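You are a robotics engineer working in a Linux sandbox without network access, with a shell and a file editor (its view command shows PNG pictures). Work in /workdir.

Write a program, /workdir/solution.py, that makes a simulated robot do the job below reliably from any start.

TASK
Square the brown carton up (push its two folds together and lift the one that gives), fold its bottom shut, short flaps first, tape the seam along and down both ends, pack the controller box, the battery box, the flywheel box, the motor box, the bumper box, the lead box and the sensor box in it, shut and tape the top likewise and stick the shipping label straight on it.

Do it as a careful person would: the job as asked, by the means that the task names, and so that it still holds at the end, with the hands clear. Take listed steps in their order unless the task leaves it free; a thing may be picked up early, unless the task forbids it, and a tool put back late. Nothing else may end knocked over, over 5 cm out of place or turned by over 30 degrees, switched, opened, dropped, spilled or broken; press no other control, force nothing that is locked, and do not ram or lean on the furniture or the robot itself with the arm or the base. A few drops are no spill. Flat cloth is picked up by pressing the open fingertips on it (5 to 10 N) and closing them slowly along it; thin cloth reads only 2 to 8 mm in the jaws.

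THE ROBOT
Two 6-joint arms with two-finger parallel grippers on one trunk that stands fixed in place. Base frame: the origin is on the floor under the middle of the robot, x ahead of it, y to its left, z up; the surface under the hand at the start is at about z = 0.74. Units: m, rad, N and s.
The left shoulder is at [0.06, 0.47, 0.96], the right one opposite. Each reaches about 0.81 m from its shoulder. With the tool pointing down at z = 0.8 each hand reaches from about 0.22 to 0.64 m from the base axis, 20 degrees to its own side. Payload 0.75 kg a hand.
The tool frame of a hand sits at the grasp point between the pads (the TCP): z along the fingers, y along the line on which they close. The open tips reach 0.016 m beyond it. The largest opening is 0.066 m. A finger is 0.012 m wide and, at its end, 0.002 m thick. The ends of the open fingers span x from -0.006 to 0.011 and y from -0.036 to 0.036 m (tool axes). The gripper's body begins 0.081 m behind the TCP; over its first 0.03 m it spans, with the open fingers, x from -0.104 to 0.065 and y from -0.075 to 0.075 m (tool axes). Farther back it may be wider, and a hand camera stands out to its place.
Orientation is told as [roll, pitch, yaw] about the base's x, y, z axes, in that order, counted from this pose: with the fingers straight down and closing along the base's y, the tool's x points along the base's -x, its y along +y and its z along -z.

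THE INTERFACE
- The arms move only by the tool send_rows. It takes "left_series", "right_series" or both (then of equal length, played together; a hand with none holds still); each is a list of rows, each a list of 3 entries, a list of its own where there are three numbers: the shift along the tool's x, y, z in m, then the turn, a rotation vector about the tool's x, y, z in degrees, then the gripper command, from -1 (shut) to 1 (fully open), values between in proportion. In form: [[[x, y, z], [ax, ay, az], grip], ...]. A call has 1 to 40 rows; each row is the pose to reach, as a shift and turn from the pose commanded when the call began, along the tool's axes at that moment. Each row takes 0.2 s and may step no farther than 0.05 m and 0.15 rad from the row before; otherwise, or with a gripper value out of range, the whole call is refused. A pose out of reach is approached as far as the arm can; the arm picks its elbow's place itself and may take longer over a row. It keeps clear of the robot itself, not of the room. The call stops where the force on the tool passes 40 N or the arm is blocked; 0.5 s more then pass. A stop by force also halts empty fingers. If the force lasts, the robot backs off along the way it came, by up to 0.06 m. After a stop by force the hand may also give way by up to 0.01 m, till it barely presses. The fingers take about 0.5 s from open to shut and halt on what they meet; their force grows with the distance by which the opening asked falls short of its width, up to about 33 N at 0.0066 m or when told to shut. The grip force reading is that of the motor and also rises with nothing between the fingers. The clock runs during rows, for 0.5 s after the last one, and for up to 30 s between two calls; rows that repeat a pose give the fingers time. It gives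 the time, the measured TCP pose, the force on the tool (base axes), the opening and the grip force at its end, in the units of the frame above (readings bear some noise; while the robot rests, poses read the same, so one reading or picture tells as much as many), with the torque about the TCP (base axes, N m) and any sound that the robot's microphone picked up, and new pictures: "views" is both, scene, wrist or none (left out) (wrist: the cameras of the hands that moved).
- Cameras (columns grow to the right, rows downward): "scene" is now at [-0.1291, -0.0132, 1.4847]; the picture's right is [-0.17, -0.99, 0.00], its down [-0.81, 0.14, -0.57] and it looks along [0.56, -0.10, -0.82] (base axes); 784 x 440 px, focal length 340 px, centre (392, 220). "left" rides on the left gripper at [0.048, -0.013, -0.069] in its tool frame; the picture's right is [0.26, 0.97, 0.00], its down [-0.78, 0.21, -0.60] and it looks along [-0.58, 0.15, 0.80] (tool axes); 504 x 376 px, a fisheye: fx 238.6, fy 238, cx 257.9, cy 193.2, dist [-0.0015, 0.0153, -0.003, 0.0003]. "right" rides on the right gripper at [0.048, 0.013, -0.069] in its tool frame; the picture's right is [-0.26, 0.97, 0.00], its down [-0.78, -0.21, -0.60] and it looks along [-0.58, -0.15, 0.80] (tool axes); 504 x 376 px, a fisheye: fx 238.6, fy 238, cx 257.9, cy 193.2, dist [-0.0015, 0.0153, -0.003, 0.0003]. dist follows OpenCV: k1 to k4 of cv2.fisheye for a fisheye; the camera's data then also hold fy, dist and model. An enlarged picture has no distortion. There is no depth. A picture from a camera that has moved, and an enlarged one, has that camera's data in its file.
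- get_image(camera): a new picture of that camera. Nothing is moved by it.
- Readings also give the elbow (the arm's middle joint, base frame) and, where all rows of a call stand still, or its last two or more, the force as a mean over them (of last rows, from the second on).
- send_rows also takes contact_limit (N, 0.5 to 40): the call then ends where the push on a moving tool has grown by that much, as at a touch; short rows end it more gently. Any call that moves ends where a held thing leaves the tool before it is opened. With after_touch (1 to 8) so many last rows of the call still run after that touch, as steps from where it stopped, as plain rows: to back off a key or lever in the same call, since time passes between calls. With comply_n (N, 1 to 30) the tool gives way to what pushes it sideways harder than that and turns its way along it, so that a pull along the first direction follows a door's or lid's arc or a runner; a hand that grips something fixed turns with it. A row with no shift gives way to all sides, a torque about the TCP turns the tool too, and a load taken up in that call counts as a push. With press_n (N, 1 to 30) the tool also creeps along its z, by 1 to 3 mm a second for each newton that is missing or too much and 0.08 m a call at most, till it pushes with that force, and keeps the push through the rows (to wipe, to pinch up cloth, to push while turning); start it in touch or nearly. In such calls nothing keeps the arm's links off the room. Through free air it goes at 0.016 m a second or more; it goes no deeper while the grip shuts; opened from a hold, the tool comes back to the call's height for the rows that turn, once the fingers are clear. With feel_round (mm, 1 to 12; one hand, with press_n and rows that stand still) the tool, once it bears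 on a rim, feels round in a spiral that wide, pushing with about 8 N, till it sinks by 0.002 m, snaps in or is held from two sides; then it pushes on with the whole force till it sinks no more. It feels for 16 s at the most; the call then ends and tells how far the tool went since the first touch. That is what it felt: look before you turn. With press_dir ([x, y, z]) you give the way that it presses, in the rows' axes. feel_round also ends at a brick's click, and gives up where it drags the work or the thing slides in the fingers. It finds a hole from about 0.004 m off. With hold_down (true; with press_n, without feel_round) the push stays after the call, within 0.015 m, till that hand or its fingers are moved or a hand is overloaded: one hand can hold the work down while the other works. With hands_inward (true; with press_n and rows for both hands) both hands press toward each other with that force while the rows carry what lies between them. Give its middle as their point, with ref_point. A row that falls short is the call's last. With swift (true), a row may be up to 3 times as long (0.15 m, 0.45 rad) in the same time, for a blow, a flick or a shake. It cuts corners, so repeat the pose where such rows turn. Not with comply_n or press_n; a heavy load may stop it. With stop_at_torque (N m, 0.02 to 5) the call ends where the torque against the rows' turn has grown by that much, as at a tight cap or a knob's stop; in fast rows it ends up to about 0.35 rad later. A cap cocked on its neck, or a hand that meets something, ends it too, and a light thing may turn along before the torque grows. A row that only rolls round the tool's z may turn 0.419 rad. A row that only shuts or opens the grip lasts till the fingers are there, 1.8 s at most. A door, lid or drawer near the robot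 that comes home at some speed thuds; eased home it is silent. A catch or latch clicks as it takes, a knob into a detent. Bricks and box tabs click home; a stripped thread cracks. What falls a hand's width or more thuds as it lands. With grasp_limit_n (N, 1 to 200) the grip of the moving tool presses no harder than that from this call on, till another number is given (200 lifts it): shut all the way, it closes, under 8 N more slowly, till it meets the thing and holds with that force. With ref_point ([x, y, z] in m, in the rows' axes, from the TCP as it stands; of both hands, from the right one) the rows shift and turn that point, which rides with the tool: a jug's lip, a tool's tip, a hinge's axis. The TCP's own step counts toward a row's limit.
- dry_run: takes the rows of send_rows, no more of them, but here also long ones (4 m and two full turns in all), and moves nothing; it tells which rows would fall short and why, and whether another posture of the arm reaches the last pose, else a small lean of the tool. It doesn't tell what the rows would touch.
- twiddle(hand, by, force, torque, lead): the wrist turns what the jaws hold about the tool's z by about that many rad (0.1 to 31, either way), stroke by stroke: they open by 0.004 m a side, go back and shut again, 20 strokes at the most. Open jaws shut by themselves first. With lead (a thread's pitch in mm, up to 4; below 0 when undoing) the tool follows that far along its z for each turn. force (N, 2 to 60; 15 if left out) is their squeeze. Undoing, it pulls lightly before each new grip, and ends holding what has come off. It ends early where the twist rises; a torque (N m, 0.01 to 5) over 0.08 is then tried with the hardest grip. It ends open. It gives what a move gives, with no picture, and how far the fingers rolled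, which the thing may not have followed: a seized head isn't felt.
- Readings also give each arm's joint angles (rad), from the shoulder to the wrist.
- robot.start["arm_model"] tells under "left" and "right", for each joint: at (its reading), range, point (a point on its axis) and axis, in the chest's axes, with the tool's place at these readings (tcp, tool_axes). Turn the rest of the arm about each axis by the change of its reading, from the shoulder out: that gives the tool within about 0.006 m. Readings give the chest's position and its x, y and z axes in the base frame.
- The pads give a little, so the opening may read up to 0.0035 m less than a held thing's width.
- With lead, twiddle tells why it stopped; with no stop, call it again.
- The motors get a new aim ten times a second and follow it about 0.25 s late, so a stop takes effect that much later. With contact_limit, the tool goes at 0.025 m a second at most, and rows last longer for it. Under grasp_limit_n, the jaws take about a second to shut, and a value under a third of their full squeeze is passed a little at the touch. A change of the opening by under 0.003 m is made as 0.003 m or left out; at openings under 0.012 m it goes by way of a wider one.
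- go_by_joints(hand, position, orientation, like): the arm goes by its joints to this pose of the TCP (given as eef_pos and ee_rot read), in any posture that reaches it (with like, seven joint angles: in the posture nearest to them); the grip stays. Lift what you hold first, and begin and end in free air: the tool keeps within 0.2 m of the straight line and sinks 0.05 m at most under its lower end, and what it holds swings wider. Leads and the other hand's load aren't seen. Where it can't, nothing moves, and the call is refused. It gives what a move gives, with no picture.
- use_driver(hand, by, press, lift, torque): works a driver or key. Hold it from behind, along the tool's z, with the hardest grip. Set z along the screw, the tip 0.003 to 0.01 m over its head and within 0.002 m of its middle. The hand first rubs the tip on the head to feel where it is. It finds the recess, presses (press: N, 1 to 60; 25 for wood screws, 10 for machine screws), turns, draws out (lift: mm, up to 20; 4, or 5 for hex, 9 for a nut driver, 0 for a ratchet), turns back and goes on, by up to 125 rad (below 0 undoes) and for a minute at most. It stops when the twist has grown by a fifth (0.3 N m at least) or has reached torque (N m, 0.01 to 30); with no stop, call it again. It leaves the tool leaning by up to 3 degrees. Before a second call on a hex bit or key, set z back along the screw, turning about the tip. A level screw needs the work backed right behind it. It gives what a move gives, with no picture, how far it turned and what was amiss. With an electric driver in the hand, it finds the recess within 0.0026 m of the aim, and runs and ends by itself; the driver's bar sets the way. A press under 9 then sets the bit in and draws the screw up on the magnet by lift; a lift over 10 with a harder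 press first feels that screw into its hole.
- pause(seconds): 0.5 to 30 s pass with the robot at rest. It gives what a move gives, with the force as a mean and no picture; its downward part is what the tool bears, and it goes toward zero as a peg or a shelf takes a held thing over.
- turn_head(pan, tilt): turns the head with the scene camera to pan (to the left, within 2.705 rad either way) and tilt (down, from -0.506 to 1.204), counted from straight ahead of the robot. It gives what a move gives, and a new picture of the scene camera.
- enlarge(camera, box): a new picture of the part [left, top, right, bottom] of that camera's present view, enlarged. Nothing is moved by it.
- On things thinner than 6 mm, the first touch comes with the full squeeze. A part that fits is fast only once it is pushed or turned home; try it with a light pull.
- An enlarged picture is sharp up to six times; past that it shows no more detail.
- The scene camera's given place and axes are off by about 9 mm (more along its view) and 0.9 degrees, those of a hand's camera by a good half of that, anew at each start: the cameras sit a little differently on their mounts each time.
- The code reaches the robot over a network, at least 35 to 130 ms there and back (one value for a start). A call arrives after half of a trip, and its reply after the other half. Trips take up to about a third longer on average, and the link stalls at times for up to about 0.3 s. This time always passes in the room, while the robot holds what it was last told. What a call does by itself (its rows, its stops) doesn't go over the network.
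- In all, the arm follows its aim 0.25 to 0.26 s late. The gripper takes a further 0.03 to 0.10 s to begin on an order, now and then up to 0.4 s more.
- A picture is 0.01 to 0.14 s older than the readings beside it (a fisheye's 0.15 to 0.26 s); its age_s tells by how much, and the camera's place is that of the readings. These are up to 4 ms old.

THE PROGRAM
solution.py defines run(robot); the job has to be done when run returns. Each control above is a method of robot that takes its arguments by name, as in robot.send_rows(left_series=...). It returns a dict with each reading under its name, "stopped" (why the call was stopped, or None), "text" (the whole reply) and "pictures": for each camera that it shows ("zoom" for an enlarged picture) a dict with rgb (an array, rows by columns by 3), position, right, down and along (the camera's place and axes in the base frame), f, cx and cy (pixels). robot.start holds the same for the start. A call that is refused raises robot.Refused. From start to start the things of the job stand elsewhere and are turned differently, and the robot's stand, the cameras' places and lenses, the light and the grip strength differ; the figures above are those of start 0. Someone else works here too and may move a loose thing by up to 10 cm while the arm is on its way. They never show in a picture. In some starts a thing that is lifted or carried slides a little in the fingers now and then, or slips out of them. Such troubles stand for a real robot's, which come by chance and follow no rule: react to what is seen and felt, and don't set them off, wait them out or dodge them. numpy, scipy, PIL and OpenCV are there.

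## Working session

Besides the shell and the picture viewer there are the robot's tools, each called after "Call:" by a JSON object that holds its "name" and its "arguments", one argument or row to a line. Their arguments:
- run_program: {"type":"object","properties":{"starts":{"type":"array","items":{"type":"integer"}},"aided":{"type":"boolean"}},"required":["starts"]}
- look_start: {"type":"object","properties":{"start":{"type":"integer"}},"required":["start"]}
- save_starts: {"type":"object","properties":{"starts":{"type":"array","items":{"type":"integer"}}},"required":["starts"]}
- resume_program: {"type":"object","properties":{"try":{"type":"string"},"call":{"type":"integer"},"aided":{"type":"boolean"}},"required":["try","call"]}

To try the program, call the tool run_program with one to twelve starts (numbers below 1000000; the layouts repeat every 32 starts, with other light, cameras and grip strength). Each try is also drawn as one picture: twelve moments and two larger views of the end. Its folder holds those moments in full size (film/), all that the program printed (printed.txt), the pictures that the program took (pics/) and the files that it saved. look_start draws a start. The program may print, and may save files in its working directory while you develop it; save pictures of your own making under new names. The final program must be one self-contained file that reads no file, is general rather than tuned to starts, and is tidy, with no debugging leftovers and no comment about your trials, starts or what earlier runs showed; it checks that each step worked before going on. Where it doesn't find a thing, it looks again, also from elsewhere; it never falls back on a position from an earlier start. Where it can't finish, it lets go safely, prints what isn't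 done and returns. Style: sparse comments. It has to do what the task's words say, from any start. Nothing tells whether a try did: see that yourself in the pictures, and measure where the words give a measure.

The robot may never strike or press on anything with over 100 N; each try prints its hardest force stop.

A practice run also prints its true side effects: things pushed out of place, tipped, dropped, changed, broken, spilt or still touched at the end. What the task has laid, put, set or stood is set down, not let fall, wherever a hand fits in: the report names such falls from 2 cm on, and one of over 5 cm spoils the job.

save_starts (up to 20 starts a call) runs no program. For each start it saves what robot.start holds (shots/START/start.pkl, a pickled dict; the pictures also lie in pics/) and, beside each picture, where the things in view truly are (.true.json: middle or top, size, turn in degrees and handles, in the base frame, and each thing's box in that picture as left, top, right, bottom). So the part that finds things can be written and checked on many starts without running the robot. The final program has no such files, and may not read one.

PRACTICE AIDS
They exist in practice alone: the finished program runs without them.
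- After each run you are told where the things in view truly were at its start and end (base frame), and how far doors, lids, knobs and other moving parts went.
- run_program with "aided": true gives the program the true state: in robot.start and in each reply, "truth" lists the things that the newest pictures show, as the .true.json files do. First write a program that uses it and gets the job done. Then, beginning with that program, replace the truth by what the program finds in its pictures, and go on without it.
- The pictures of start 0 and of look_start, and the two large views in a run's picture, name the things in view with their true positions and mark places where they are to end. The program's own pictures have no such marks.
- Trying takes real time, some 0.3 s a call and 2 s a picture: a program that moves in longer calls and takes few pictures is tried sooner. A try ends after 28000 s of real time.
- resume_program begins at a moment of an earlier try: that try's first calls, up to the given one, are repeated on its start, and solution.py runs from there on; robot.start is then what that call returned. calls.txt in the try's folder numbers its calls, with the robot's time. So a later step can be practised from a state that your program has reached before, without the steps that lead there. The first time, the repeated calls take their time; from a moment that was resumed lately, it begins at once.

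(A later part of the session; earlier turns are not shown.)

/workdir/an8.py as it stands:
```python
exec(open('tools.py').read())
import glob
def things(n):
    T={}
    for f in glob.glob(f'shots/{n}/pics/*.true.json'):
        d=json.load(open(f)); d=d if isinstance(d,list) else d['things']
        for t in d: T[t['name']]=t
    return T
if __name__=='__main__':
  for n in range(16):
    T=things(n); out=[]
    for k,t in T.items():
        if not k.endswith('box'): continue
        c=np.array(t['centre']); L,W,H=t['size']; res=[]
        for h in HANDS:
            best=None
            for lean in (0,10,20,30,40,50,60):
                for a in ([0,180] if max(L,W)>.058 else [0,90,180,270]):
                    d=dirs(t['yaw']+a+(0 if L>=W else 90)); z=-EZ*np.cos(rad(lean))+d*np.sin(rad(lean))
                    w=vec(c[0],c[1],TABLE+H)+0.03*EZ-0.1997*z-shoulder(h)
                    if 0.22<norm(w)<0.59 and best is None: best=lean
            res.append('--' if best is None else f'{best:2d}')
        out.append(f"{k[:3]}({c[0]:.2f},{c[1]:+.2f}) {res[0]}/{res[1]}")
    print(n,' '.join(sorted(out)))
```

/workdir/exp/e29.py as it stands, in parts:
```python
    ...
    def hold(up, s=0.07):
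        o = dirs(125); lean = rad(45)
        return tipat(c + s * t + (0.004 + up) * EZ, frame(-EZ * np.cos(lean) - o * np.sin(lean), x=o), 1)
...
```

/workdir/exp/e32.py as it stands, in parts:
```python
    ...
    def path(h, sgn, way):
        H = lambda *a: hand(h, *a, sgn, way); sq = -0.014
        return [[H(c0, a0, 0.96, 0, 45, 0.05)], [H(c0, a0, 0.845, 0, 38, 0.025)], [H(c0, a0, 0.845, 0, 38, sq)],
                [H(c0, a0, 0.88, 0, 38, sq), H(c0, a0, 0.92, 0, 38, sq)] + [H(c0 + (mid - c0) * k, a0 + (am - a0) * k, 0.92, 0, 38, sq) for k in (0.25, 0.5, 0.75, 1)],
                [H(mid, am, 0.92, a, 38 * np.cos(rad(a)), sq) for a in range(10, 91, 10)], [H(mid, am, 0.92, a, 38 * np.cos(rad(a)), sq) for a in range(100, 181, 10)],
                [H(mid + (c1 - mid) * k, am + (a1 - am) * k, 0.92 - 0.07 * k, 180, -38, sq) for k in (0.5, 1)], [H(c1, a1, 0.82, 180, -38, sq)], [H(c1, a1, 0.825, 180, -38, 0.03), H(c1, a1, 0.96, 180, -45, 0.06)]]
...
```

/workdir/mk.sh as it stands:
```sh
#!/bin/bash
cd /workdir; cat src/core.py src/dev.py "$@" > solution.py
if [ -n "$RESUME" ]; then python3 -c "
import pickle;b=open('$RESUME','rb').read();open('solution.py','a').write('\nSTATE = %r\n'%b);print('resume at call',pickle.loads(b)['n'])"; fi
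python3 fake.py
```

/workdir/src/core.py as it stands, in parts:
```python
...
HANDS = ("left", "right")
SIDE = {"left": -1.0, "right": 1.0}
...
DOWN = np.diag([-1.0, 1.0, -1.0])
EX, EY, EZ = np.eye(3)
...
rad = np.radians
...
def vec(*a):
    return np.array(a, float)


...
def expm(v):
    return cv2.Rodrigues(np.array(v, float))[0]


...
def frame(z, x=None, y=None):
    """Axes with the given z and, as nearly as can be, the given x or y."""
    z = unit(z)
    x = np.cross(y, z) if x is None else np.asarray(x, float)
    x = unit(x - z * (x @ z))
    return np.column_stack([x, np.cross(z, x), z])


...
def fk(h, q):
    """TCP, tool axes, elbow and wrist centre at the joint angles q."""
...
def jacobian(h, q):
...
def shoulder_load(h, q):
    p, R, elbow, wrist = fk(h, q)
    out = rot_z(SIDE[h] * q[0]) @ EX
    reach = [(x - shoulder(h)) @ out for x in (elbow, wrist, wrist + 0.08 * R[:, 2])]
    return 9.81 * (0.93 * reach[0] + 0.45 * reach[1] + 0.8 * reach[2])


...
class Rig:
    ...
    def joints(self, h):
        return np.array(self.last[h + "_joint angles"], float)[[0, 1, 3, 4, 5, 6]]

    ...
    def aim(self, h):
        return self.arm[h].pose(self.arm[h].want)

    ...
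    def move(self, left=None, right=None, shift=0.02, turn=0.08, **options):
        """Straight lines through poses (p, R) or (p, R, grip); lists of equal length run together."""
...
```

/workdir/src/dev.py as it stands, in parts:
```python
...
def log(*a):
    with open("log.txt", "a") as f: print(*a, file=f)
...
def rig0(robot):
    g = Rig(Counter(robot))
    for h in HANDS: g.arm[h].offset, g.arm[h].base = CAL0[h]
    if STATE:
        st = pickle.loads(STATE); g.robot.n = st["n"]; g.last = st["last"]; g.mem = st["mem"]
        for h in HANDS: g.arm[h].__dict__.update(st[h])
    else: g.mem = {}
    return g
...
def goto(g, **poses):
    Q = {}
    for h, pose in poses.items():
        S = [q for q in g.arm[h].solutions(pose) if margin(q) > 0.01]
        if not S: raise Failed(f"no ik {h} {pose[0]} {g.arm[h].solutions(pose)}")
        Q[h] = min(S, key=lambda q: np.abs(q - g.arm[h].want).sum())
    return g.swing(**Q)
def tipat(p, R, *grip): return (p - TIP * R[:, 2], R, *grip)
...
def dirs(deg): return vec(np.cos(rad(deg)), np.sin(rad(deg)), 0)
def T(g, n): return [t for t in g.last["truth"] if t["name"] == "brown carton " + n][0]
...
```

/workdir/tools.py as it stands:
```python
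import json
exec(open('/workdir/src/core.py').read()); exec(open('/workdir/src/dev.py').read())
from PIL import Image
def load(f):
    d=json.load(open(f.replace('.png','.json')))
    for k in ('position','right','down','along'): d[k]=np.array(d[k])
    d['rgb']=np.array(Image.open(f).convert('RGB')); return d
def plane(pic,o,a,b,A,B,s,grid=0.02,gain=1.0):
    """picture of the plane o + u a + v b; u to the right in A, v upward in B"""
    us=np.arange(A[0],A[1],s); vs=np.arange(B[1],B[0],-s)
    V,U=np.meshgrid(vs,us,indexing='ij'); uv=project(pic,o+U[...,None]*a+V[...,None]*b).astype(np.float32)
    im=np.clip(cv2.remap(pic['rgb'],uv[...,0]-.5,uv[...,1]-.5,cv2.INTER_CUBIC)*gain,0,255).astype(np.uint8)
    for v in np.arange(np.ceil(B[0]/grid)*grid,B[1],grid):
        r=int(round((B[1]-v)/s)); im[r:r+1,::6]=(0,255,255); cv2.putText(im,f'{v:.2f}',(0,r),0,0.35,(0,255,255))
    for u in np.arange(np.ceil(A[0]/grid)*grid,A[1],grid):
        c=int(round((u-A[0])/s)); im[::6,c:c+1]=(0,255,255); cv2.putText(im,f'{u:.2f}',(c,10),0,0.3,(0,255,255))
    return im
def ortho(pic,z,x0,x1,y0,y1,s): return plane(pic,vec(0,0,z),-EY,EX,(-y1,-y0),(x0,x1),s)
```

Call:
{"name": "run_program", "arguments": {
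  "starts": [0],
  "aided": false
}}

```text
start 0: the program ran to its end; ended at 89 s after 49 calls; force stops 10, the hardest at 53 N; side effects: none; picture: runs/052_start0/film.png
truly, at the start (base frame, m): controller box middle [0.504, 0.351, 0.752], turned -90.0 degrees; brown carton inside top [0.357, -0.026, 0.828], turned -94.0 degrees; battery box middle [0.346, 0.275, 0.756], turned 169.0 degrees; flywheel box middle [0.573, -0.086, 0.75], turned 89.0 degrees; motor box middle [0.469, 0.225, 0.759], turned -131.0 degrees; bumper box middle [0.613, 0.326, 0.754], turned -10.0 degrees; lead box middle [0.589, -0.2, 0.753], turned 131.0 degrees; sensor box middle [0.63, 0.07, 0.751], turned 156.0 degrees; shipping label middle [0.682, -0.331, 0.815], turned -88.0 degrees; brown carton front bottom flap middle [0.308, -0.022, 0.742], turned to 0.0 degrees (shut 90.0, open 0.0); brown carton back bottom flap middle [0.295, -0.191, 0.752], turned to 0.0 degrees (shut 90.0, open 0.0); brown carton left bottom flap middle [0.315, 0.013, 0.749], turned to 0.0 degrees (shut 90.0, open 0.0); brown carton back wall middle [0.388, -0.199, 0.752], turned to 178.0 degrees (shut 90.0, open 0.0); brown carton left wall middle [0.404, 0.006, 0.749], turned to 2.0 degrees (shut 90.0, open 0.0); brown carton left top flap middle [0.494, -0.001, 0.749], turned to 0.0 degrees (shut 90.0, open 0.0); brown carton front top flap middle [0.495, -0.037, 0.742], turned to 0.0 degrees (shut 90.0, open 0.0)
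truly, at the end (base frame, m): controller box middle [0.504, 0.351, 0.752], turned -90.0 degrees; brown carton inside top [0.357, -0.026, 0.828], turned -94.0 degrees; battery box middle [0.346, 0.275, 0.756], turned 169.0 degrees; flywheel box middle [0.573, -0.086, 0.75], turned 89.0 degrees; motor box middle [0.469, 0.225, 0.759], turned -131.0 degrees; bumper box middle [0.613, 0.326, 0.754], turned -10.0 degrees; lead box middle [0.589, -0.2, 0.753], turned 131.0 degrees; sensor box middle [0.63, 0.07, 0.751], turned 156.0 degrees; shipping label middle [0.682, -0.331, 0.815], turned -88.0 degrees; red tape gun middle [0.458, -0.435, 0.769], turned -24.0 degrees; label feeder middle [0.707, -0.33, 0.777], turned -88.0 degrees; brown carton back top flap middle [0.482, -0.206, 0.752], turned to 0.0 degrees (shut 90.0, open 0.0); brown carton back wall middle [0.388, -0.199, 0.752], turned to 178.0 degrees (shut 90.0, open 0.0); leaflet middle [0.806, 0.083, 0.873], turned -87.0 degrees
truly, parts that move: brown carton front bottom flap turns from 90 (shut) to 0 (open) degrees: 0 at the start, 0 to 0 on the way, 0 at the end; brown carton back bottom flap turns from 90 (shut) to 0 (open) degrees: 0 at the start, 0 to 0 on the way, 0 at the end; brown carton left bottom flap turns from 90 (shut) to 0 (open) degrees: 0 at the start, 0 to 0 on the way, 0 at the end; brown carton back wall turns from 90 (shut) to 0 (open) degrees: 178 at the start, 178 to 178 on the way, 178 at the end; brown carton left wall turns from 90 (shut) to 0 (open) degrees: 2 at the start, 2 to 2 on the way, 2 at the end; brown carton left top flap turns from 90 (shut) to 0 (open) degrees: 0 at the start, 0 to 0 on the way, 0 at the end; brown carton front top flap turns from 90 (shut) to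 0 (open) degrees: 0 at the start, 0 to 0 on the way, 0 at the end; brown carton back top flap turns from 90 (shut) to 0 (open) degrees: 0 at the start, 0 to 0 on the way, 0 at the end
```

```bash
cd /workdir; cat > an10.py <<'E'
exec(open('tools.py').read())
import glob,os
R=max(glob.glob('runs/*'),key=os.path.getmtime); print(open(R+'/log.txt').read() if os.path.exists(R+'/log.txt') else '')
D=pickle.load(open(R+'/stiff.dat','rb'))
for hand in HANDS:
  X=np.array([jacobian(h,q).T@W for h,q,s,W in D if h==hand]); Y=np.array([q-s for h,q,s,W in D if h==hand]); L=np.array([shoulder_load(h,q) for h,q,s,W in D if h==hand])
  for j in range(6):
    A=np.c_[X[:,j],L,np.ones(len(L))]; k=np.linalg.lstsq(A,Y[:,j],rcond=None)[0]
    print(hand,j,'compliance',[round(x,4) for x in k.tolist()],'kp',round(1/k[0],1),'res',(A@k-Y[:,j]).std().round(4),'range',X[:,j].min().round(2),X[:,j].max().round(2))
E
python3 an10.py
```

```text
   #3 send_rows: right hand out of reach, approached as far as the arm can: row 22 (row 22: the arm can't take that pose from this posture; short by 0.005 m and 0.0 rad)
   #14 send_rows: stopped in row 3 (left hand): the force on the tool passed its limit at 40 N (the readings are from after the stop); the commanded pose is now the measured one
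   #23 send_rows: stopped in row 3 (right hand): the force on the tool passed its limit at 49 N (the readings are from after the stop); the commanded pose is now the measured one
   #24 send_rows: stopped in row 6 (right hand): the force on the tool passed its limit at 47 N (the readings are from after the stop); the commanded pose is now the measured one
   #25 send_rows: stopped in row 6 (right hand): the force on the tool passed its limit at 52 N (the readings are from after the stop); the commanded pose is now the measured one
   #26 send_rows: stopped in row 6 (left hand): the force on the tool passed its limit at 51 N (the readings are from after the stop); the commanded pose is now the measured one
   #27 send_rows: stopped in row 7 (right hand): the force on the tool passed its limit at 50 N (the readings are from after the stop); the commanded pose is now the measured one
   #28 send_rows: stopped in row 7 (left hand): the force on the tool passed its limit at 53 N (the readings are from after the stop); the commanded pose is now the measured one
   #29 send_rows: stopped in row 7 (right hand): the force on the tool passed its limit at 48 N (the readings are from after the stop); the commanded pose is now the measured one
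   #30 send_rows: stopped in row 7 (right hand): the force on the tool passed its limit at 53 N (the readings are from after the stop); the commanded pose is now the measured one
   #44 send_rows: stopped in row 4 (right hand): the force on the tool passed its limit at 40 N (the readings are from after the stop); the commanded pose is now the measured one

left 0 compliance [0.0105, -0.0119, 0.1051] kp 95.2 res 0.0491 range -2.47 2.78
left 1 compliance [0.0075, 0.0069, -0.0484] kp 133.5 res 0.0332 range -9.37 1.08
left 2 compliance [0.0039, 0.008, -0.0632] kp 259.2 res 0.0327 range -6.37 2.94
left 3 compliance [0.0287, -0.0117, 0.0843] kp 34.8 res 0.0265 range -0.85 1.51
left 4 compliance [-0.0032, -0.0201, 0.1783] kp -314.5 res 0.0911 range -2.47 3.3
left 5 compliance [0.0473, -0.0016, 0.0253] kp 21.1 res 0.0335 range -0.1 0.09
right 0 compliance [0.0032, -0.0046, 0.0633] kp 309.3 res 0.0627 range -1.64 2.54
right 1 compliance [0.0048, 0.003, -0.022] kp 208.0 res 0.0233 range -8.12 1.62
right 2 compliance [-0.0012, 0.0016, -0.0358] kp -858.9 res 0.0456 range -5.71 2.17
right 3 compliance [0.0041, -0.0105, 0.1497] kp 245.5 res 0.1504 range -0.71 1.76
right 4 compliance [0.0152, -0.0066, 0.0899] kp 65.7 res 0.0801 range -2.59 2.73
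right 5 compliance [-0.0625, 0.0043, -0.0664] kp -16.0 res 0.0777 range -0.16 0.19
```

```bash
cd /workdir; cat > an10.py <<'E'
exec(open('tools.py').read())
D=pickle.load(open('runs/052_start0/stiff.dat','rb'))
X={};Y={}
for hand in HANDS:
  X[hand]=np.array([jacobian(h,q).T@W for h,q,s,W in D if h==hand]); Y[hand]=np.array([q-s for h,q,s,W in D if h==hand])
for j in range(6):
    x=np.concatenate([np.diff(X[h][:,j]) for h in HANDS]); y=np.concatenate([np.diff(Y[h][:,j]) for h in HANDS])
    k=least_squares(lambda k:k[0]*x-y,[0.01],loss='cauchy',f_scale=0.001).x[0]
    print(j,round(k,4),round(1/k,1),np.median(np.abs(k*x-y)).round(4),np.abs(x).max().round(2))
for i in range(0,13): print(X['left'][i].round(2),(Y['left'][i]*1000).round(0))
E
python3 an10.py
```

```text
0 0.0065 154.6 0.0033 3.35
1 0.006 168.0 0.0075 9.99
2 0.0031 325.1 0.0053 6.74
3 0.0032 308.0 0.0052 1.94
4 0.0015 647.2 0.0035 3.86
5 0.039 25.6 0.0054 0.21
[0.21 0.54 1.4  0.13 0.7  0.  ] [ -2. -13.  10.   1.  -5.   6.]
[-0.    0.29 -0.81  0.02 -0.27  0.01] [ 106.   25. -145.  126.  229.  -23.]
[-0.34 -0.68 -0.37  0.04 -0.13 -0.01] [116. -65. -96.  48. 238.  62.]
[ 0.28 -0.37  0.37 -0.02  0.12  0.03] [123. -82. -72.  53. 242.  61.]
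[-0.13 -0.35  0.6   0.07  0.15  0.03] [127. -89. -61.  46. 239.  72.]
[ 0.04 -0.98 -0.04 -0.01 -0.16 -0.01] [127. -92. -55.  42. 237.  80.]
[-0.67 -6.1   2.72  0.2  -0.47 -0.02] [ 133. -120.  -45.   61.  230.   69.]
[-2.31 -4.81  2.94  0.44 -0.1  -0.1 ] [116. -86. -51.  51. 218.  66.]
[ 1.04 -1.63 -2.11 -0.2  -0.91  0.02] [138. -62. -77.  36. 219.  90.]
[0.01 0.67 0.73 0.03 0.28 0.03] [119. -54. -66.   3. 220. 108.]
[ 1.2  -5.79 -5.27 -0.27 -2.47  0.03] [ 148. -118.  -70.   30.  216.  100.]
[ 0.14  0.51  0.07 -0.05  0.06 -0.02] [121. -54. -70. 110. 233.   2.]
[ 0.42 -2.05 -1.09 -0.14 -0.71 -0.02] [0. 0. 0. 0. 0. 0.]
```

```bash
cd /workdir; cat > exp/e33.py <<'E'
def run(robot):
    g = rig0(robot); D = []
    def rec():
        for h in HANDS: D.append((h, g.joints(h), g.arm[h].sent.copy(), np.r_[g.last[h + "_force"], g.last[h + "_ft_torque"]]))
    rec(); g.hold(left=-1, right=-1); rng = np.random.default_rng(0); rec()
    for (pl, pr, lean, d) in (((0.45, 0.47), (0.5, -0.56), 20, 0), ((0.4, 0.45), (0.35, -0.56), 35, 80), ((0.7, 0.5), (0.7, -0.55), 35, 0)):
        def pose(h, z, e=np.zeros(3), r=np.zeros(3)):
            o = dirs(d * SIDE[h]); p = pl if h == "left" else pr
            return tipat(vec(*p, z) + e, expm(r) @ frame(-EZ * np.cos(rad(lean)) + o * np.sin(rad(lean)), x=-o), -1)
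        g.move(**{h: (g.aim(h)[0] + 0.03 * EZ, g.aim(h)[1]) for h in HANDS}); rec()
        goto(g, **{h: pose(h, 0.85)[:2] for h in HANDS}); rec()
        for z in (0.78, 0.75, 0.74, 0.733, 0.728):
            g.move(**{h: pose(h, z) for h in HANDS}, shift=0.005); rec()
        for k in range(6):
            e, r = rng.uniform(-1, 1, 3) * vec(0.008, 0.008, 0.002), rng.uniform(-1, 1, 3) * 0.04
            g.move(**{h: pose(h, 0.732, e, r) for h in HANDS}, shift=0.005); rec()
        for z in (0.74, 0.76, 0.85):
            g.move(**{h: pose(h, z) for h in HANDS}, shift=0.01); rec()
    pickle.dump(D, open("stiff.dat", "wb"))
E
./mk.sh exp/e33.py
cat > an10.py <<'E'
exec(open('tools.py').read())
import glob,os
R=max(glob.glob('runs/*'),key=os.path.getmtime); print(open(R+'/log.txt').read() if os.path.exists(R+'/log.txt') else '')
D=pickle.load(open(R+'/stiff.dat','rb'))
for hand in HANDS:
  X=np.array([jacobian(h,q).T@W for h,q,s,W in D if h==hand]); Y=np.array([q-s for h,q,s,W in D if h==hand]); L=np.array([shoulder_load(h,q) for h,q,s,W in D if h==hand])
  for j in range(6):
    A=np.c_[X[:,j],L,np.ones(len(L))]; k=np.linalg.lstsq(A,Y[:,j],rcond=None)[0]
    print(hand,j,'compliance',[round(x,4) for x in k.tolist()],'kp',round(1/k[0],1),'res',(A@k-Y[:,j]).std().round(4),'range',X[:,j].min().round(2),X[:,j].max().round(2))
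  for i in range(0,10): print(X[i].round(2),(Y[i]*1000).round(0))
E
```

```text
fake ok 49 calls 76 s
```

Call:
{"name": "run_program", "arguments": {
  "starts": [0],
  "aided": true
}}

```text
start 0: the program ran to its end; ended at 78 s after 49 calls; force stops 2, the hardest at 40 N; side effects: none; picture: runs/053_start0/film.png
truly, at the start (base frame, m): controller box middle [0.504, 0.351, 0.752], turned -90.0 degrees; brown carton inside top [0.357, -0.026, 0.828], turned -94.0 degrees; battery box middle [0.346, 0.275, 0.756], turned 169.0 degrees; flywheel box middle [0.573, -0.086, 0.75], turned 89.0 degrees; motor box middle [0.469, 0.225, 0.759], turned -131.0 degrees; bumper box middle [0.613, 0.326, 0.754], turned -10.0 degrees; lead box middle [0.589, -0.2, 0.753], turned 131.0 degrees; sensor box middle [0.63, 0.07, 0.751], turned 156.0 degrees; shipping label middle [0.682, -0.331, 0.815], turned -88.0 degrees; brown carton front bottom flap middle [0.308, -0.022, 0.742], turned to 0.0 degrees (shut 90.0, open 0.0); brown carton back bottom flap middle [0.295, -0.191, 0.752], turned to 0.0 degrees (shut 90.0, open 0.0); brown carton left bottom flap middle [0.315, 0.013, 0.749], turned to 0.0 degrees (shut 90.0, open 0.0); brown carton back wall middle [0.388, -0.199, 0.752], turned to 178.0 degrees (shut 90.0, open 0.0); brown carton left wall middle [0.404, 0.006, 0.749], turned to 2.0 degrees (shut 90.0, open 0.0); brown carton left top flap middle [0.494, -0.001, 0.749], turned to 0.0 degrees (shut 90.0, open 0.0); brown carton front top flap middle [0.495, -0.037, 0.742], turned to 0.0 degrees (shut 90.0, open 0.0)
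truly, at the end (base frame, m): controller box middle [0.504, 0.351, 0.752], turned -90.0 degrees; brown carton inside top [0.357, -0.026, 0.828], turned -94.0 degrees; battery box middle [0.346, 0.275, 0.756], turned 169.0 degrees; flywheel box middle [0.573, -0.086, 0.75], turned 89.0 degrees; motor box middle [0.469, 0.225, 0.759], turned -131.0 degrees; bumper box middle [0.613, 0.326, 0.754], turned -10.0 degrees; lead box middle [0.589, -0.2, 0.753], turned 131.0 degrees; sensor box middle [0.63, 0.07, 0.751], turned 156.0 degrees; shipping label middle [0.682, -0.331, 0.815], turned -88.0 degrees; label feeder middle [0.707, -0.33, 0.777], turned -88.0 degrees; red tape gun middle [0.462, -0.432, 0.769], turned -13.0 degrees; brown carton back top flap middle [0.482, -0.206, 0.752], turned to 0.0 degrees (shut 90.0, open 0.0); leaflet middle [0.806, 0.083, 0.873], turned -87.0 degrees
truly, parts that move: brown carton front bottom flap turns from 90 (shut) to 0 (open) degrees: 0 at the start, 0 to 0 on the way, 0 at the end; brown carton back bottom flap turns from 90 (shut) to 0 (open) degrees: 0 at the start, 0 to 0 on the way, 0 at the end; brown carton left bottom flap turns from 90 (shut) to 0 (open) degrees: 0 at the start, 0 to 0 on the way, 0 at the end; brown carton back wall turns from 90 (shut) to 0 (open) degrees: 178 at the start, 178 to 178 on the way, 178 at the end; brown carton left wall turns from 90 (shut) to 0 (open) degrees: 2 at the start, 2 to 2 on the way, 2 at the end; brown carton left top flap turns from 90 (shut) to 0 (open) degrees: 0 at the start, 0 to 0 on the way, 0 at the end; brown carton front top flap turns from 90 (shut) to 0 (open) degrees: 0 at the start, 0 to 0 on the way, 0 at the end; brown carton back top flap turns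 from 90 (shut) to 0 (open) degrees: 0 at the start, 0 to 0 on the way, 0 at the end
```

```bash
cd /workdir; python3 an10.py
```

```text
   #8 send_rows: stopped in row 2 (right hand): the force on the tool passed its limit at 40 N (the readings are from after the stop); the commanded pose is now the measured one
   #24 send_rows: stopped in row 2 (right hand): the force on the tool passed its limit at 40 N (the readings are from after the stop); the commanded pose is now the measured one

left 0 compliance [0.0063, -0.0009, 0.0076] kp 158.3 res 0.0032 range -2.37 2.5
left 1 compliance [0.009, 0.0004, 0.0044] kp 111.2 res 0.0158 range -4.08 1.41
left 2 compliance [0.0059, -0.001, 0.0088] kp 168.3 res 0.0046 range -2.56 2.48
left 3 compliance [0.0088, -0.0042, 0.0283] kp 113.8 res 0.0259 range -0.32 0.83
left 4 compliance [0.0016, 0.0021, -0.0149] kp 639.8 res 0.0068 range -0.82 2.23
left 5 compliance [-0.0556, 0.0031, -0.0182] kp -18.0 res 0.0239 range -0.04 0.07
[0.12 0.12 0.27 0.06 0.14 0.01] [0. 0. 0. 0. 0. 0.]
[-0.03  0.47  0.17  0.03 -0.15  0.01] [ 0. 19.  4.  0. -1.  0.]
[0.21 0.54 1.4  0.13 0.7  0.  ] [ -2. -13.  10.   1.  -5.   6.]
[-0.03  0.13 -1.07  0.04 -0.55  0.01] [ -2.  27.  -2.  38.   6. -31.]
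[-0.27 -0.68 -0.55 -0.05 -0.11 -0.01] [ -1. -10.  -5.  54.  11. -44.]
[ 0.29 -0.54 -0.36  0.03 -0.02 -0.  ] [ -1.  -8.  -0.  68.   2. -53.]
[-0.01 -0.6   0.31 -0.04  0.21 -0.04] [  1.  -8.   4.  86.   9. -73.]
[-0.76 -4.08  2.48 -0.08  1.53  0.01] [  1. -19.   8.  81.  15. -70.]
[-0.51 -3.4   1.03 -0.04  0.69  0.02] [0. 0. 0. 0. 0. 0.]
[-0.63 -1.17  1.12 -0.11  0.5  -0.02] [  0. -19.  11. -18. -14.  18.]
right 0 compliance [0.0063, -0.0006, 0.0038] kp 158.4 res 0.003 range -2.78 2.28
right 1 compliance [0.0056, 0.0026, -0.0085] kp 177.1 res 0.0151 range -9.05 1.66
right 2 compliance [0.0043, -0.0008, 0.0076] kp 230.6 res 0.0044 range -5.18 2.36
right 3 compliance [0.0012, -0.0087, 0.0633] kp 831.4 res 0.0185 range -0.3 1.4
right 4 compliance [0.0048, 0.0023, -0.0158] kp 208.1 res 0.0071 range -1.24 5.1
right 5 compliance [0.1138, 0.0065, -0.0473] kp 8.8 res 0.0162 range -0.07 0.14
[ 0.41  0.   -0.08  0.2  -0.09 -0.03] [0. 0. 0. 0. 0. 0.]
[-0.24  0.51  0.02 -0.06 -0.26 -0.03] [ 0. 22.  4.  0.  1.  0.]
[0.36 0.5  1.01 0.19 0.54 0.02] [  0. -13.  14.  -1.  -7.   3.]
[-0.16  0.31 -0.95 -0.01 -0.55 -0.01] [ -0.  36.  -4.  35.   9. -30.]
[ 0.03 -0.91 -0.84  0.02 -0.23 -0.03] [ -2.   1.  -3.  54.   8. -44.]
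[ 0.11 -0.15  0.04 -0.03  0.12 -0.03] [ -0.  -0.  -2.  62.  14. -48.]
[-0.13 -3.5   0.95 -0.04  1.04  0.02] [  1.  -8.   4.  55.  18. -44.]
[-0.79 -7.93  2.29 -0.25  2.22 -0.02] [ -0. -23.   7.  69.  25. -63.]
[-0.05 -0.6   0.2  -0.04  0.12 -0.02] [0. 0. 0. 0. 0. 0.]
[ 0.58 -3.58  2.25  0.07  1.66  0.04] [  3. -25.  12.   1.  -6.   6.]
```

```bash
cd /workdir; cat > exp/e33.py <<'E'
def run(robot):
    g = rig0(robot); D = []
    def rec():
        for h in HANDS: D.append((h, g.joints(h), g.arm[h].sent.copy(), np.r_[g.last[h + "_force"], g.last[h + "_ft_torque"]]))
    def anchor():
        for h in HANDS:
            q = g.arm[h].sent; p, R = fk(h, q)[:2]
            g.last = g.robot.go_by_joints(hand=h, position=p.tolist(), orientation=Rotation.from_matrix(R @ DOWN).as_euler("xyz").tolist(), like=np.insert(q, 2, 0).tolist())
    g.hold(left=-1, right=-1); anchor(); rng = np.random.default_rng(0); rec()
    for (pl, pr, lean, d) in (((0.45, 0.47), (0.45, -0.57), 40, 90), ((0.62, 0.5), (0.62, -0.58), 0, 0), ((0.6, 0.5), (0.6, -0.58), 45, 70)):
        def pose(h, z, e=np.zeros(3), r=np.zeros(3)):
            o = dirs(d * SIDE[h]); p = pl if h == "left" else pr
            return tipat(vec(*p, z) + e, expm(r) @ frame(-EZ * np.cos(rad(lean)) + o * np.sin(rad(lean)), x=-o), -1)
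        goto(g, **{h: pose(h, 0.88 if d else 0.8)[:2] for h in HANDS}); rec()
        for z in (0.78, 0.75, 0.74, 0.735, 0.73):
            g.move(**{h: pose(h, z) for h in HANDS}, shift=0.005); rec()
        for k in range(6):
            e, r = rng.uniform(-1, 1, 3) * vec(0.006, 0.006, 0.002), rng.uniform(-1, 1, 3) * 0.03
            g.move(**{h: pose(h, 0.734, e, r) for h in HANDS}, shift=0.005); rec()
        for z in (0.74, 0.76, 0.88 if d else 0.8):
            g.move(**{h: pose(h, z) for h in HANDS}, shift=0.01); rec()
    pickle.dump(D, open("stiff.dat", "wb"))
E
./mk.sh exp/e33.py; sed -i 's/range(0,10)/range(0,8)/' an10.py
```

```text
fake ok 46 calls 72 s
```

Call:
{"name": "run_program", "arguments": {
  "starts": [0],
  "aided": true
}}

```text
start 0: the program ran to its end; ended at 74 s after 48 calls; force stops 0; side effects: none; picture: runs/054_start0/film.png
truly, at the start (base frame, m): controller box middle [0.504, 0.351, 0.752], turned -90.0 degrees; brown carton inside top [0.357, -0.026, 0.828], turned -94.0 degrees; battery box middle [0.346, 0.275, 0.756], turned 169.0 degrees; flywheel box middle [0.573, -0.086, 0.75], turned 89.0 degrees; motor box middle [0.469, 0.225, 0.759], turned -131.0 degrees; bumper box middle [0.613, 0.326, 0.754], turned -10.0 degrees; lead box middle [0.589, -0.2, 0.753], turned 131.0 degrees; sensor box middle [0.63, 0.07, 0.751], turned 156.0 degrees; shipping label middle [0.682, -0.331, 0.815], turned -88.0 degrees; brown carton front bottom flap middle [0.308, -0.022, 0.742], turned to 0.0 degrees (shut 90.0, open 0.0); brown carton back bottom flap middle [0.295, -0.191, 0.752], turned to 0.0 degrees (shut 90.0, open 0.0); brown carton left bottom flap middle [0.315, 0.013, 0.749], turned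 to 0.0 degrees (shut 90.0, open 0.0); brown carton back wall middle [0.388, -0.199, 0.752], turned to 178.0 degrees (shut 90.0, open 0.0); brown carton left wall middle [0.404, 0.006, 0.749], turned to 2.0 degrees (shut 90.0, open 0.0); brown carton left top flap middle [0.494, -0.001, 0.749], turned to 0.0 degrees (shut 90.0, open 0.0); brown carton front top flap middle [0.495, -0.037, 0.742], turned to 0.0 degrees (shut 90.0, open 0.0)
truly, at the end (base frame, m): controller box middle [0.504, 0.351, 0.752], turned -90.0 degrees; brown carton inside top [0.357, -0.026, 0.828], turned -94.0 degrees; battery box middle [0.346, 0.275, 0.756], turned 169.0 degrees; flywheel box middle [0.573, -0.086, 0.75], turned 89.0 degrees; motor box middle [0.469, 0.225, 0.759], turned -131.0 degrees; bumper box middle [0.613, 0.326, 0.754], turned -10.0 degrees; lead box middle [0.589, -0.2, 0.753], turned 131.0 degrees; sensor box middle [0.63, 0.07, 0.751], turned 156.0 degrees; shipping label middle [0.682, -0.331, 0.815], turned -88.0 degrees; red tape gun middle [0.462, -0.432, 0.769], turned -13.0 degrees; label feeder middle [0.707, -0.33, 0.777], turned -88.0 degrees; brown carton back top flap middle [0.482, -0.206, 0.752], turned to 0.0 degrees (shut 90.0, open 0.0); brown carton right wall middle [0.386, -0.234, 0.745], turned to 2.0 degrees (shut 90.0, open 0.0)
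truly, parts that move: brown carton front bottom flap turns from 90 (shut) to 0 (open) degrees: 0 at the start, 0 to 0 on the way, 0 at the end; brown carton back bottom flap turns from 90 (shut) to 0 (open) degrees: 0 at the start, 0 to 0 on the way, 0 at the end; brown carton left bottom flap turns from 90 (shut) to 0 (open) degrees: 0 at the start, 0 to 0 on the way, 0 at the end; brown carton back wall turns from 90 (shut) to 0 (open) degrees: 178 at the start, 178 to 178 on the way, 178 at the end; brown carton left wall turns from 90 (shut) to 0 (open) degrees: 2 at the start, 2 to 2 on the way, 2 at the end; brown carton left top flap turns from 90 (shut) to 0 (open) degrees: 0 at the start, 0 to 0 on the way, 0 at the end; brown carton front top flap turns from 90 (shut) to 0 (open) degrees: 0 at the start, 0 to 0 on the way, 0 at the end; brown carton back top flap turns from 90 (shut) to 0 (open) degrees: 0 at the start, 0 to 0 on the way, 0 at the end
```

```bash
cd /workdir; python3 an10.py
```

```text
left 0 compliance [0.0039, -0.0008, 0.0064] kp 257.9 res 0.0034 range -2.49 0.98
left 1 compliance [0.0071, 0.0005, 0.0236] kp 140.4 res 0.0185 range -6.87 1.35
left 2 compliance [0.0055, -0.0008, 0.0085] kp 182.3 res 0.0042 range -4.02 2.36
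left 3 compliance [0.0094, 0.0005, -0.0068] kp 106.4 res 0.0045 range -0.6 1.69
left 4 compliance [0.0033, 0.0007, -0.0032] kp 298.6 res 0.0057 range -1.34 4.75
left 5 compliance [0.0689, -0.0004, 0.0035] kp 14.5 res 0.0045 range -0.07 0.12
[-0.3   0.08 -0.17 -0.19 -0.08  0.02] [ 0. 19.  4.  0. -1.  0.]
[-0.12 -0.27 -0.27  0.04  0.05 -0.02] [ 4.  2. -2. -7. -0.  4.]
[-0.27 -0.54 -0.25  0.05  0.17 -0.01] [ 2.  5.  1. -6.  5. -1.]
[ 0.44 -0.03  0.89 -0.19  0.69 -0.02] [ 2.  3. 10. -5.  2.  2.]
[ 0.18 -1.76  1.83 -0.44  1.98  0.02] [ 2.  0. 10. -4.  7.  5.]
[ 0.51 -4.44  1.93 -0.17  3.42  0.08] [ -0. -11.  11.  -5.  15.  10.]
[-0.35 -6.87  2.36 -0.4   4.75  0.12] [ -1. -21.  12.  -6.  26.  13.]
[-1.54 -6.26  1.64 -0.6   3.86  0.11] [ -5. -17.   9. -18.  17.   5.]
right 0 compliance [0.0037, -0.0003, 0.0019] kp 270.0 res 0.0043 range -2.05 1.15
right 1 compliance [0.0061, 0.0024, 0.0093] kp 163.7 res 0.0164 range -7.94 1.14
right 2 compliance [0.0045, 0.0018, -0.0121] kp 223.5 res 0.0048 range -3.24 3.03
right 3 compliance [0.0042, 0.0016, -0.0156] kp 238.8 res 0.0042 range -0.25 0.91
right 4 compliance [0.0047, -0.0007, 0.0084] kp 212.8 res 0.0061 range -1.59 6.15
right 5 compliance [0.0447, -0.002, 0.0173] kp 22.4 res 0.0061 range -0.04 0.2
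[ 0.38 -0.18 -0.39  0.17 -0.24 -0.  ] [ 0. 22.  4.  0.  1.  0.]
[-0.2  -0.44 -0.4   0.05  0.04  0.01] [ 6.  4. -7. -8.  2.  7.]
[ 0.24 -0.15  0.34 -0.04  0.42 -0.03] [ 0.  7. -0. -6.  5.  0.]
[ 0.37 -0.18  0.91 -0.11  0.82  0.02] [ 0.  7.  6. -6.  6.  6.]
[ 0.32 -3.82  1.69 -0.07  3.14  0.04] [ 0. -8.  9. -6. 14.  8.]
[-0.22 -6.68  1.6   0.04  4.52  0.06] [ -1. -18.  10.  -6.  24.  11.]
[-0.48 -7.94  3.03 -0.25  6.15  0.2 ] [ -1. -27.  11.  -7.  35.  16.]
[ 0.45 -6.7   2.52  0.18  5.24  0.15] [ -6. -13.  16.   9.  23.   2.]
```

```bash
cd /workdir
cat an2.py an3.py; cat exp/e3.py exp/e4.py | head -70
```

```text
from an1 import *
def model(c,u,v):
    P=[];Q=[];N=[]
    o=c-0.205*u
    top=lambda a: 0.748+0.035*a if a<0.17 else 0.754
    low=lambda a: 0.740 if a<0.24 else 0.740+0.035*(a-0.24)
    for sg in (1,-1):
        for a in np.linspace(0.015,0.395,60):
            if abs(a-0.17)<0.01 or abs(a-0.24)<0.01: continue
            P.append(o+u*a+v*sg*(0.1327 if a<0.17 else 0.1365)+V(0,0,top(a))); Q.append(o+u*a+v*sg*(0.1365 if a<0.24 else 0.1327)+V(0,0,low(a))); N.append(v*sg)
    for a,sg in ((0.0,-1),(0.41,1)):
        for b in np.linspace(-0.125,0.125,40):
            if abs(abs(b)-0.049)<0.01: continue
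            e=a-sg*(0.004 if abs(b)>0.05 else 0)
            P.append(o+u*e+v*b+V(0,0,top(a))); Q.append(o+u*e+v*b+V(0,0,low(a))); N.append(u*sg)
    return np.array(P),np.array(Q),np.array(N)
def fit(pic,P,Q,N,x=None,rngs=(30,20,10,5,3,3)):
    B,L=brown(pic['rgb']); Bs=gaussian_filter(B,0.8)
    x=np.zeros(6) if x is None else x
    Tn=np.cross(N,V(0,0,1))
    for rng in rngs:
        p=moved(pic,x); a=project(p,P); b=project(p,Q); t=project(p,P+Tn*0.002)-a
        n=np.stack([t[:,1],-t[:,0]],1); n/=np.linalg.norm(n,axis=1)[:,None]; n*=np.sign(((project(p,P+N*0.002)-a)*n).sum(1))[:,None]
        sel=((b-a)*n).sum(1)>0; X=np.where(sel[:,None],Q,P); a=np.where(sel[:,None],b,a)
        s=np.arange(-rng-5,rng+5.01,0.25); uv=a[:,None]+n[:,None]*s[None,:,None]-0.5
        pb=map_coordinates(Bs,[uv[...,1],uv[...,0]],order=1,cval=np.nan); pl=map_coordinates(L,[uv[...,1],uv[...,0]],order=1,cval=0)
        k=16; g=pb[:,:-2*k]-pb[:,2*k:]; ok=(pl[:,2*k:]>1.05*pl[:,:-2*k])&(pl[:,:-2*k]>45)&(g>0.3)&(g<0.9)
        d=np.where(ok,pb[:,k-3:-k-3]-pb[:,k+3:-k+3 ],-1); d=np.nan_to_num(d,nan=-1)
        j=d.argmax(1); good=(d.max(1)>0.08)&(j>0)&(j<d.shape[1]-1)
        tgt=(a+n*s[j+k][:,None])[good]; X=X[good]; n=n[good]
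        f=lambda y: np.r_[((project(moved(pic,y),X)-tgt)*n).sum(1), y[:3]/0.1,y[3:]/0.03]
        r=least_squares(f,x,loss='soft_l1' if rng>5 else 'cauchy',f_scale=max(rng/10,0.4),x_scale=0.01); x=r.x
    cov=np.linalg.inv(r.jac.T@r.jac)*0.3**2
    return x,np.sqrt(np.diag(cov)),good.sum(),np.median(abs(r.fun)),X,n,tgt
if __name__=='__main__':
  for s in (0,3,7):
    D=pickle.load(open(f'runs/006_start{s}/data.pkl','rb'))
    _,_,c,u,v=outline(D['truth']); M=model(c,u,v)
    out=[]
    for sh in D['shots']:
        h=sh['h']; pic=sh['r']['pictures'][h]
        x,sd,n,res,X,nn,tgt=fit(pic,*M)
        R=fk(h,sh['q1'])[1]; tcp=fk(h,sh['q1'])[0]
        dp=pic['position']+x[3:]+rv(x[:3])@(tcp-pic['position'])-tcp
        out.append((h,sh['q1'],sh['qc'],sh['qa'],{k:v for k,v in pic.items() if k!='rgb'},x,sd,n,res,X,nn,tgt))
        if s==3 and len(out)%2: print(h[0],sh['q1'].round(1),'rot tool',np.degrees(R.T@x[:3]).round(1),'dTCP',(dp*1000).round(0),'sd',np.degrees(sd[:3]).max().round(1),n,res.round(2))
    pickle.dump(out,open(f'/tmp/cal{s}.pkl','wb'))
from an2 import *
def grav(h,q):
    # gravity torque shape per joint (unit masses)
    def U(q):
        p,R,e,w=fk(h,q); return 9.81*(0.8*(0.6*e[2])+0.9*(e[2]+w[2])/2+0.8*(w+0.08*R[:,2]-0.015*R[:,0])[2])
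    return np.array([-(U(q+1e-4*d)-U(q-1e-4*d))/2e-4 for d in np.eye(6)])
def predict(h,q,pic,par,G,dirn):
    dq=par[:6]+par[15:21]*G+par[21:27]*np.tanh(G/0.1)+par[27:33]*dirn
    p0,R0_=fk(h,q)[:2]; p,R=fk(h,q+dq)[:2]; p=p+par[6:9]
    c=R0_.T@(pic['position']-p0)
    Rr=R@rv(par[9:12])@R0_.T
    return np.r_[logm(Rr),p+R@(c+par[12:15])-pic['position']]
def solve(h,data,sig):
    idx=np.nonzero(sig)[0]
    def f(y):
        par=np.zeros(33); par[idx]=y*sig[idx]
        return np.concatenate([((project(moved(d['pic'],predict(h,d['q'],d['pic'],par,d['G'],d['dir'])),d['X'])-d['tgt'])*d['n']).sum(1)*0.3 for d in data]+[y])
    r=least_squares(f,np.zeros(len(idx)),loss='soft_l1',f_scale=0.5)
    par=np.zeros(33); par[idx]=r.x*sig[idx]; return par,np.sqrt(np.mean(r.fun[:-len(idx)]**2))/0.3
S0=np.r_[[0.05]*6,[0.005]*3,[0.01]*3,[0.005]*3,np.zeros(18)]
if __name__=='__main__':
  ALL={}
  for s in (0,3,7):
    D=pickle.load(open(f'runs/006_start{s}/data.pkl','rb')); O=pickle.load(open(f'/tmp/cal{s}.pkl','rb'))
    _,_,c,u,v=outline(D['truth']); M=model(c,u,v)
    for h in ('left','right'):
        data=[dict(q=o[1],qc=o[2],qa=o[3],pic=sh['r']['pictures'][h],x=o[5],X=o[9],n=o[10],tgt=o[11],G=grav(h,o[1]),dir=np.sign(o[2]-o[3])) for o,sh in zip(O,D['shots']) if o[0]==h]
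        par,e=solve(h,[d for d in data if np.linalg.norm(d['x'][:3])<0.13 and np.linalg.norm(d['x'][3:])<0.02],S0)
        for d in data:
            x0=predict(h,d['q'],d['pic'],par,d['G'],d['dir'])
            d['x'],d['sd'],n,d['res'],d['X'],d['n'],d['tgt']=fit(d['pic'],*M,x0,rngs=(8,5,3,3))
        ALL[s,h]=data
        for name,ex in (('off',{}),('flex',{15:0.01}),('play',{21:0.01}),('dir',{27:0.01}),('all',{15:.01,21:.01,27:.01})):
            S=S0.copy()
            for k,v_ in ex.items(): S[k:k+6]=v_
            par,e=solve(h,data,S)
            print(s,h[0],name,round(e,2),*( ['dq',np.degrees(par[:6]).round(1),'base',(par[6:9]*1000).round(0),'mnt',np.degrees(par[9:12]).round(1),(par[12:15]*1000).round(0)] if name in('off','all') else []),*([np.degrees(par[k:k+6]).round(2) for k in ex] if name=='all' else []))
  pickle.dump(ALL,open('/tmp/all.pkl','wb'))
def run(robot):
    b = Bot(robot)
    r = b.move(left=(V(0.3,0.42,1.05), rpy(0,0,0)), right=(V(0.3,-0.3,1.05), rpy(0,0,0)))
    r = robot.turn_head(pan=-0.2, tilt=0.8); sc = r["pictures"]["scene"]
    P = V(0.33,-0.1,1.1)
    d = unit(P - sc["position"]); yv = V(0,1,0)
    # flat-on views of the gripper
    for Q, g in [(frame(yv, -d), 1), (frame(yv, -d), -1), (frame(yv, np.cross(yv, d)), -1), (frame(yv, -np.cross(yv, d)), 1)]:
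        log(ik("right", P, Q))
        b.move(right=(P, Q, g)); b.move(right=(P, Q, g))
        zoom(robot, sc, P - Q[:,2]*0.07, 90)
        json.dump([b.last["right_eef_pos"], b.last["right_ee_rot"]], open(f"pose{b.last['t']:.0f}.json", "w"))
    b.move(right=(V(0.3,-0.3,1.05), rpy(0,0,0), 1))
    C = V(0.39,-0.12,0.75)
    for h, ds in (("right", [V(0.3,0,-1), V(0.6,0.6,-1), V(0,1,-1), V(0.2,0.4,-1), V(0.6,-0.2,-1)]), ("left", [V(0,-0.6,-1), V(0.6,-0.6,-1), V(0,-1,-0.8)])):
        for dd in ds:
            c = cam_pose(h, C, dd, 0.36)
            if c is None or c[0] < -0.9: log("no"); continue
            b.move(**{h: c[1:]}); robot.pause(seconds=0.5); robot.get_image(camera=h)
        b.move(**{h: (V(0.3,-0.4*SIDE[h],1.05), rpy(0,0,0))})
import pickle
def run(robot):
    b = Bot(robot); rng = np.random.default_rng(1)
    T = {t["name"]: t for t in robot.start["truth"]}
    t = T["brown carton inside"]; a = np.radians(t["yaw"]); u = V(np.cos(a), np.sin(a), 0); v = V(-u[1], u[0], 0)
    C = V(*t["top"][:2], 0.75) + 0.085 * u + 0.045 * v
    home = V(-0.3, -0.36, 1.9, 0, 1.4, 0)
    for h in ("left", "right"):
        p, Q = fk(h, home)[:2]
        e = Rot.from_matrix(Q @ R0).as_euler("xyz")
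        b.last = robot.go_by_joints(hand=h, position=p.tolist(), orientation=e.tolist(), like=[home[0], home[1], 0, *home[2:]]); b.cmd[h] = (p, Q); b.report(h)
    r = robot.turn_head(pan=0, tilt=0.9); sc = r["pictures"]["scene"]
    D = dict(truth=T, scene=sc, zoom=zoom(robot, sc, C, 110)["pictures"]["zoom"], shots=[])
    for h in ("left", "right"):
        al = V(-0.58, 0.15 if h=="left" else -0.15, 0.80); dn = V(-0.78, 0.21 if h=="left" else -0.21, -0.6); Cm = frame(al, dn)
        k = 0
        while k < 24:
            d = unit(V(rng.uniform(-0.3, 1.0), rng.uniform(-0.3, 1.3) * SIDE[h], -1))
            Q = frame(d, V(1, 0.01, 0.02)) @ Rz(rng.uniform(0, 6.28)) @ Cm.T
            p = C + rng.normal(0, 0.03, 3) - d * rng.uniform(0.25, 0.42) - Q @ V(0.048, -0.013 if h=="left" else 0.013, -0.069)
            S = ik(h, p, Q)
            if not S or margin(S[0]) < 0.1 or S[0][4] < 0.3 or p[2] < 0.9 or abs(S[0][3]) > 1.9: continue
            qa = near_ik(h, *b.cmd[h], joints(b.last, h))
            if min(x[0][2] for x in jpath(h, qa, S[0], 1, 20)) < 0.89: continue
            jmove(b, **{h: S[0]}); q1 = joints(b.last, h)
            robot.pause(seconds=0.5); r = robot.get_image(camera=h)
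            D["shots"].append(dict(h=h, qa=qa, qc=S[0], q1=q1, q=joints(r, h) if h + "_joint angles" in r else None, r={k: v for k, v in r.items() if k != "truth"}))
            k += 1
        jmove(b, **{h: home})
    pickle.dump(D, open("data.pkl", "wb"))
```

Call:
{"name": "save_starts", "arguments": {
  "starts": [32,33,34,35,36,37,38,39,72,73,74,75,108,109,110,111]
}}

```text
shots/32: start.pkl, pics/000_scene.true.json, pics/000_right.true.json, pics/000_left.true.json
shots/33: start.pkl, pics/000_scene.true.json, pics/000_right.true.json, pics/000_left.true.json
shots/34: start.pkl, pics/000_scene.true.json, pics/000_right.true.json, pics/000_left.true.json
shots/35: start.pkl, pics/000_scene.true.json, pics/000_right.true.json, pics/000_left.true.json
shots/36: start.pkl, pics/000_scene.true.json, pics/000_right.true.json, pics/000_left.true.json
shots/37: start.pkl, pics/000_scene.true.json, pics/000_right.true.json, pics/000_left.true.json
shots/38: start.pkl, pics/000_scene.true.json, pics/000_right.true.json, pics/000_left.true.json
shots/39: start.pkl, pics/000_scene.true.json, pics/000_right.true.json, pics/000_left.true.json
shots/72: start.pkl, pics/000_scene.true.json, pics/000_right.true.json, pics/000_left.true.json
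shots/73: start.pkl, pics/000_scene.true.json, pics/000_right.true.json, pics/000_left.true.json
shots/74: start.pkl, pics/000_scene.true.json, pics/000_right.true.json, pics/000_left.true.json
shots/75: start.pkl, pics/000_scene.true.json, pics/000_right.true.json, pics/000_left.true.json
shots/108: start.pkl, pics/000_scene.true.json, pics/000_right.true.json, pics/000_left.true.json
shots/109: start.pkl, pics/000_scene.true.json, pics/000_right.true.json, pics/000_left.true.json
shots/110: start.pkl, pics/000_scene.true.json, pics/000_right.true.json, pics/000_left.true.json
shots/111: start.pkl, pics/000_scene.true.json, pics/000_right.true.json, pics/000_left.true.json
```

```bash
cd /workdir; python3 - <<'E'
exec(open('an8.py').read().split('if __name__')[0])
S=[0,1,2,3,4,5,6,7,8,9,10,11,32,33,34,35,72,73,74,75]
ims=[np.array(Image.open(f'shots/{n}/pics/000_scene.png').convert('RGB').resize((392,220))) for n in S]
Image.fromarray(np.vstack([np.hstack(ims[i:i+4]) for i in range(0,20,4)])).save('pics/m.png')
sz={}
for n in list(range(16))+[32,33,34,35]:
    for k,t in things(n).items(): sz.setdefault(k,set()).add((tuple(t.get('size',[])),(t.get('centre') or t.get('top'))[2]))
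for k,v in sz.items():
    if 'flap' not in k and 'wall' not in k: print(k,sorted(v)[:3],len(v))
for n in (0,32,1,33): print([ (k[:6],t['centre'],t['yaw']) for k,t in things(n).items() if k in('motor box','red tape gun','shipping label')])
E
```

```text
controller box [((0.078, 0.052, 0.024), 0.752)] 1
brown carton inside [((0.228, 0.158), 0.828)] 1
battery box [((0.088, 0.042, 0.032), 0.756)] 1
flywheel box [((0.056, 0.056, 0.02), 0.75)] 1
motor box [((0.05, 0.05, 0.038), 0.759)] 1
bumper box [((0.064, 0.044, 0.028), 0.754)] 1
lead box [((0.07, 0.04, 0.026), 0.753)] 1
sensor box [((0.052, 0.038, 0.022), 0.751)] 1
shipping label [((0.076, 0.114, 0.0), 0.815)] 1
brown carton [((0.24, 0.101, 0.004), 0.742)] 1
[('motor ', [0.469, 0.225, 0.759], -131.0), ('shippi', [0.682, -0.331, 0.815], -88.0)]
[('motor ', [0.469, 0.225, 0.759], -131.0), ('shippi', [0.682, -0.33, 0.815], -88.0)]
[('motor ', [0.287, 0.041, 0.759], -163.0), ('shippi', [0.673, -0.392, 0.815], -104.0)]
[('motor ', [0.287, 0.041, 0.759], -163.0), ('shippi', [0.673, -0.392, 0.815], -104.0)]
```

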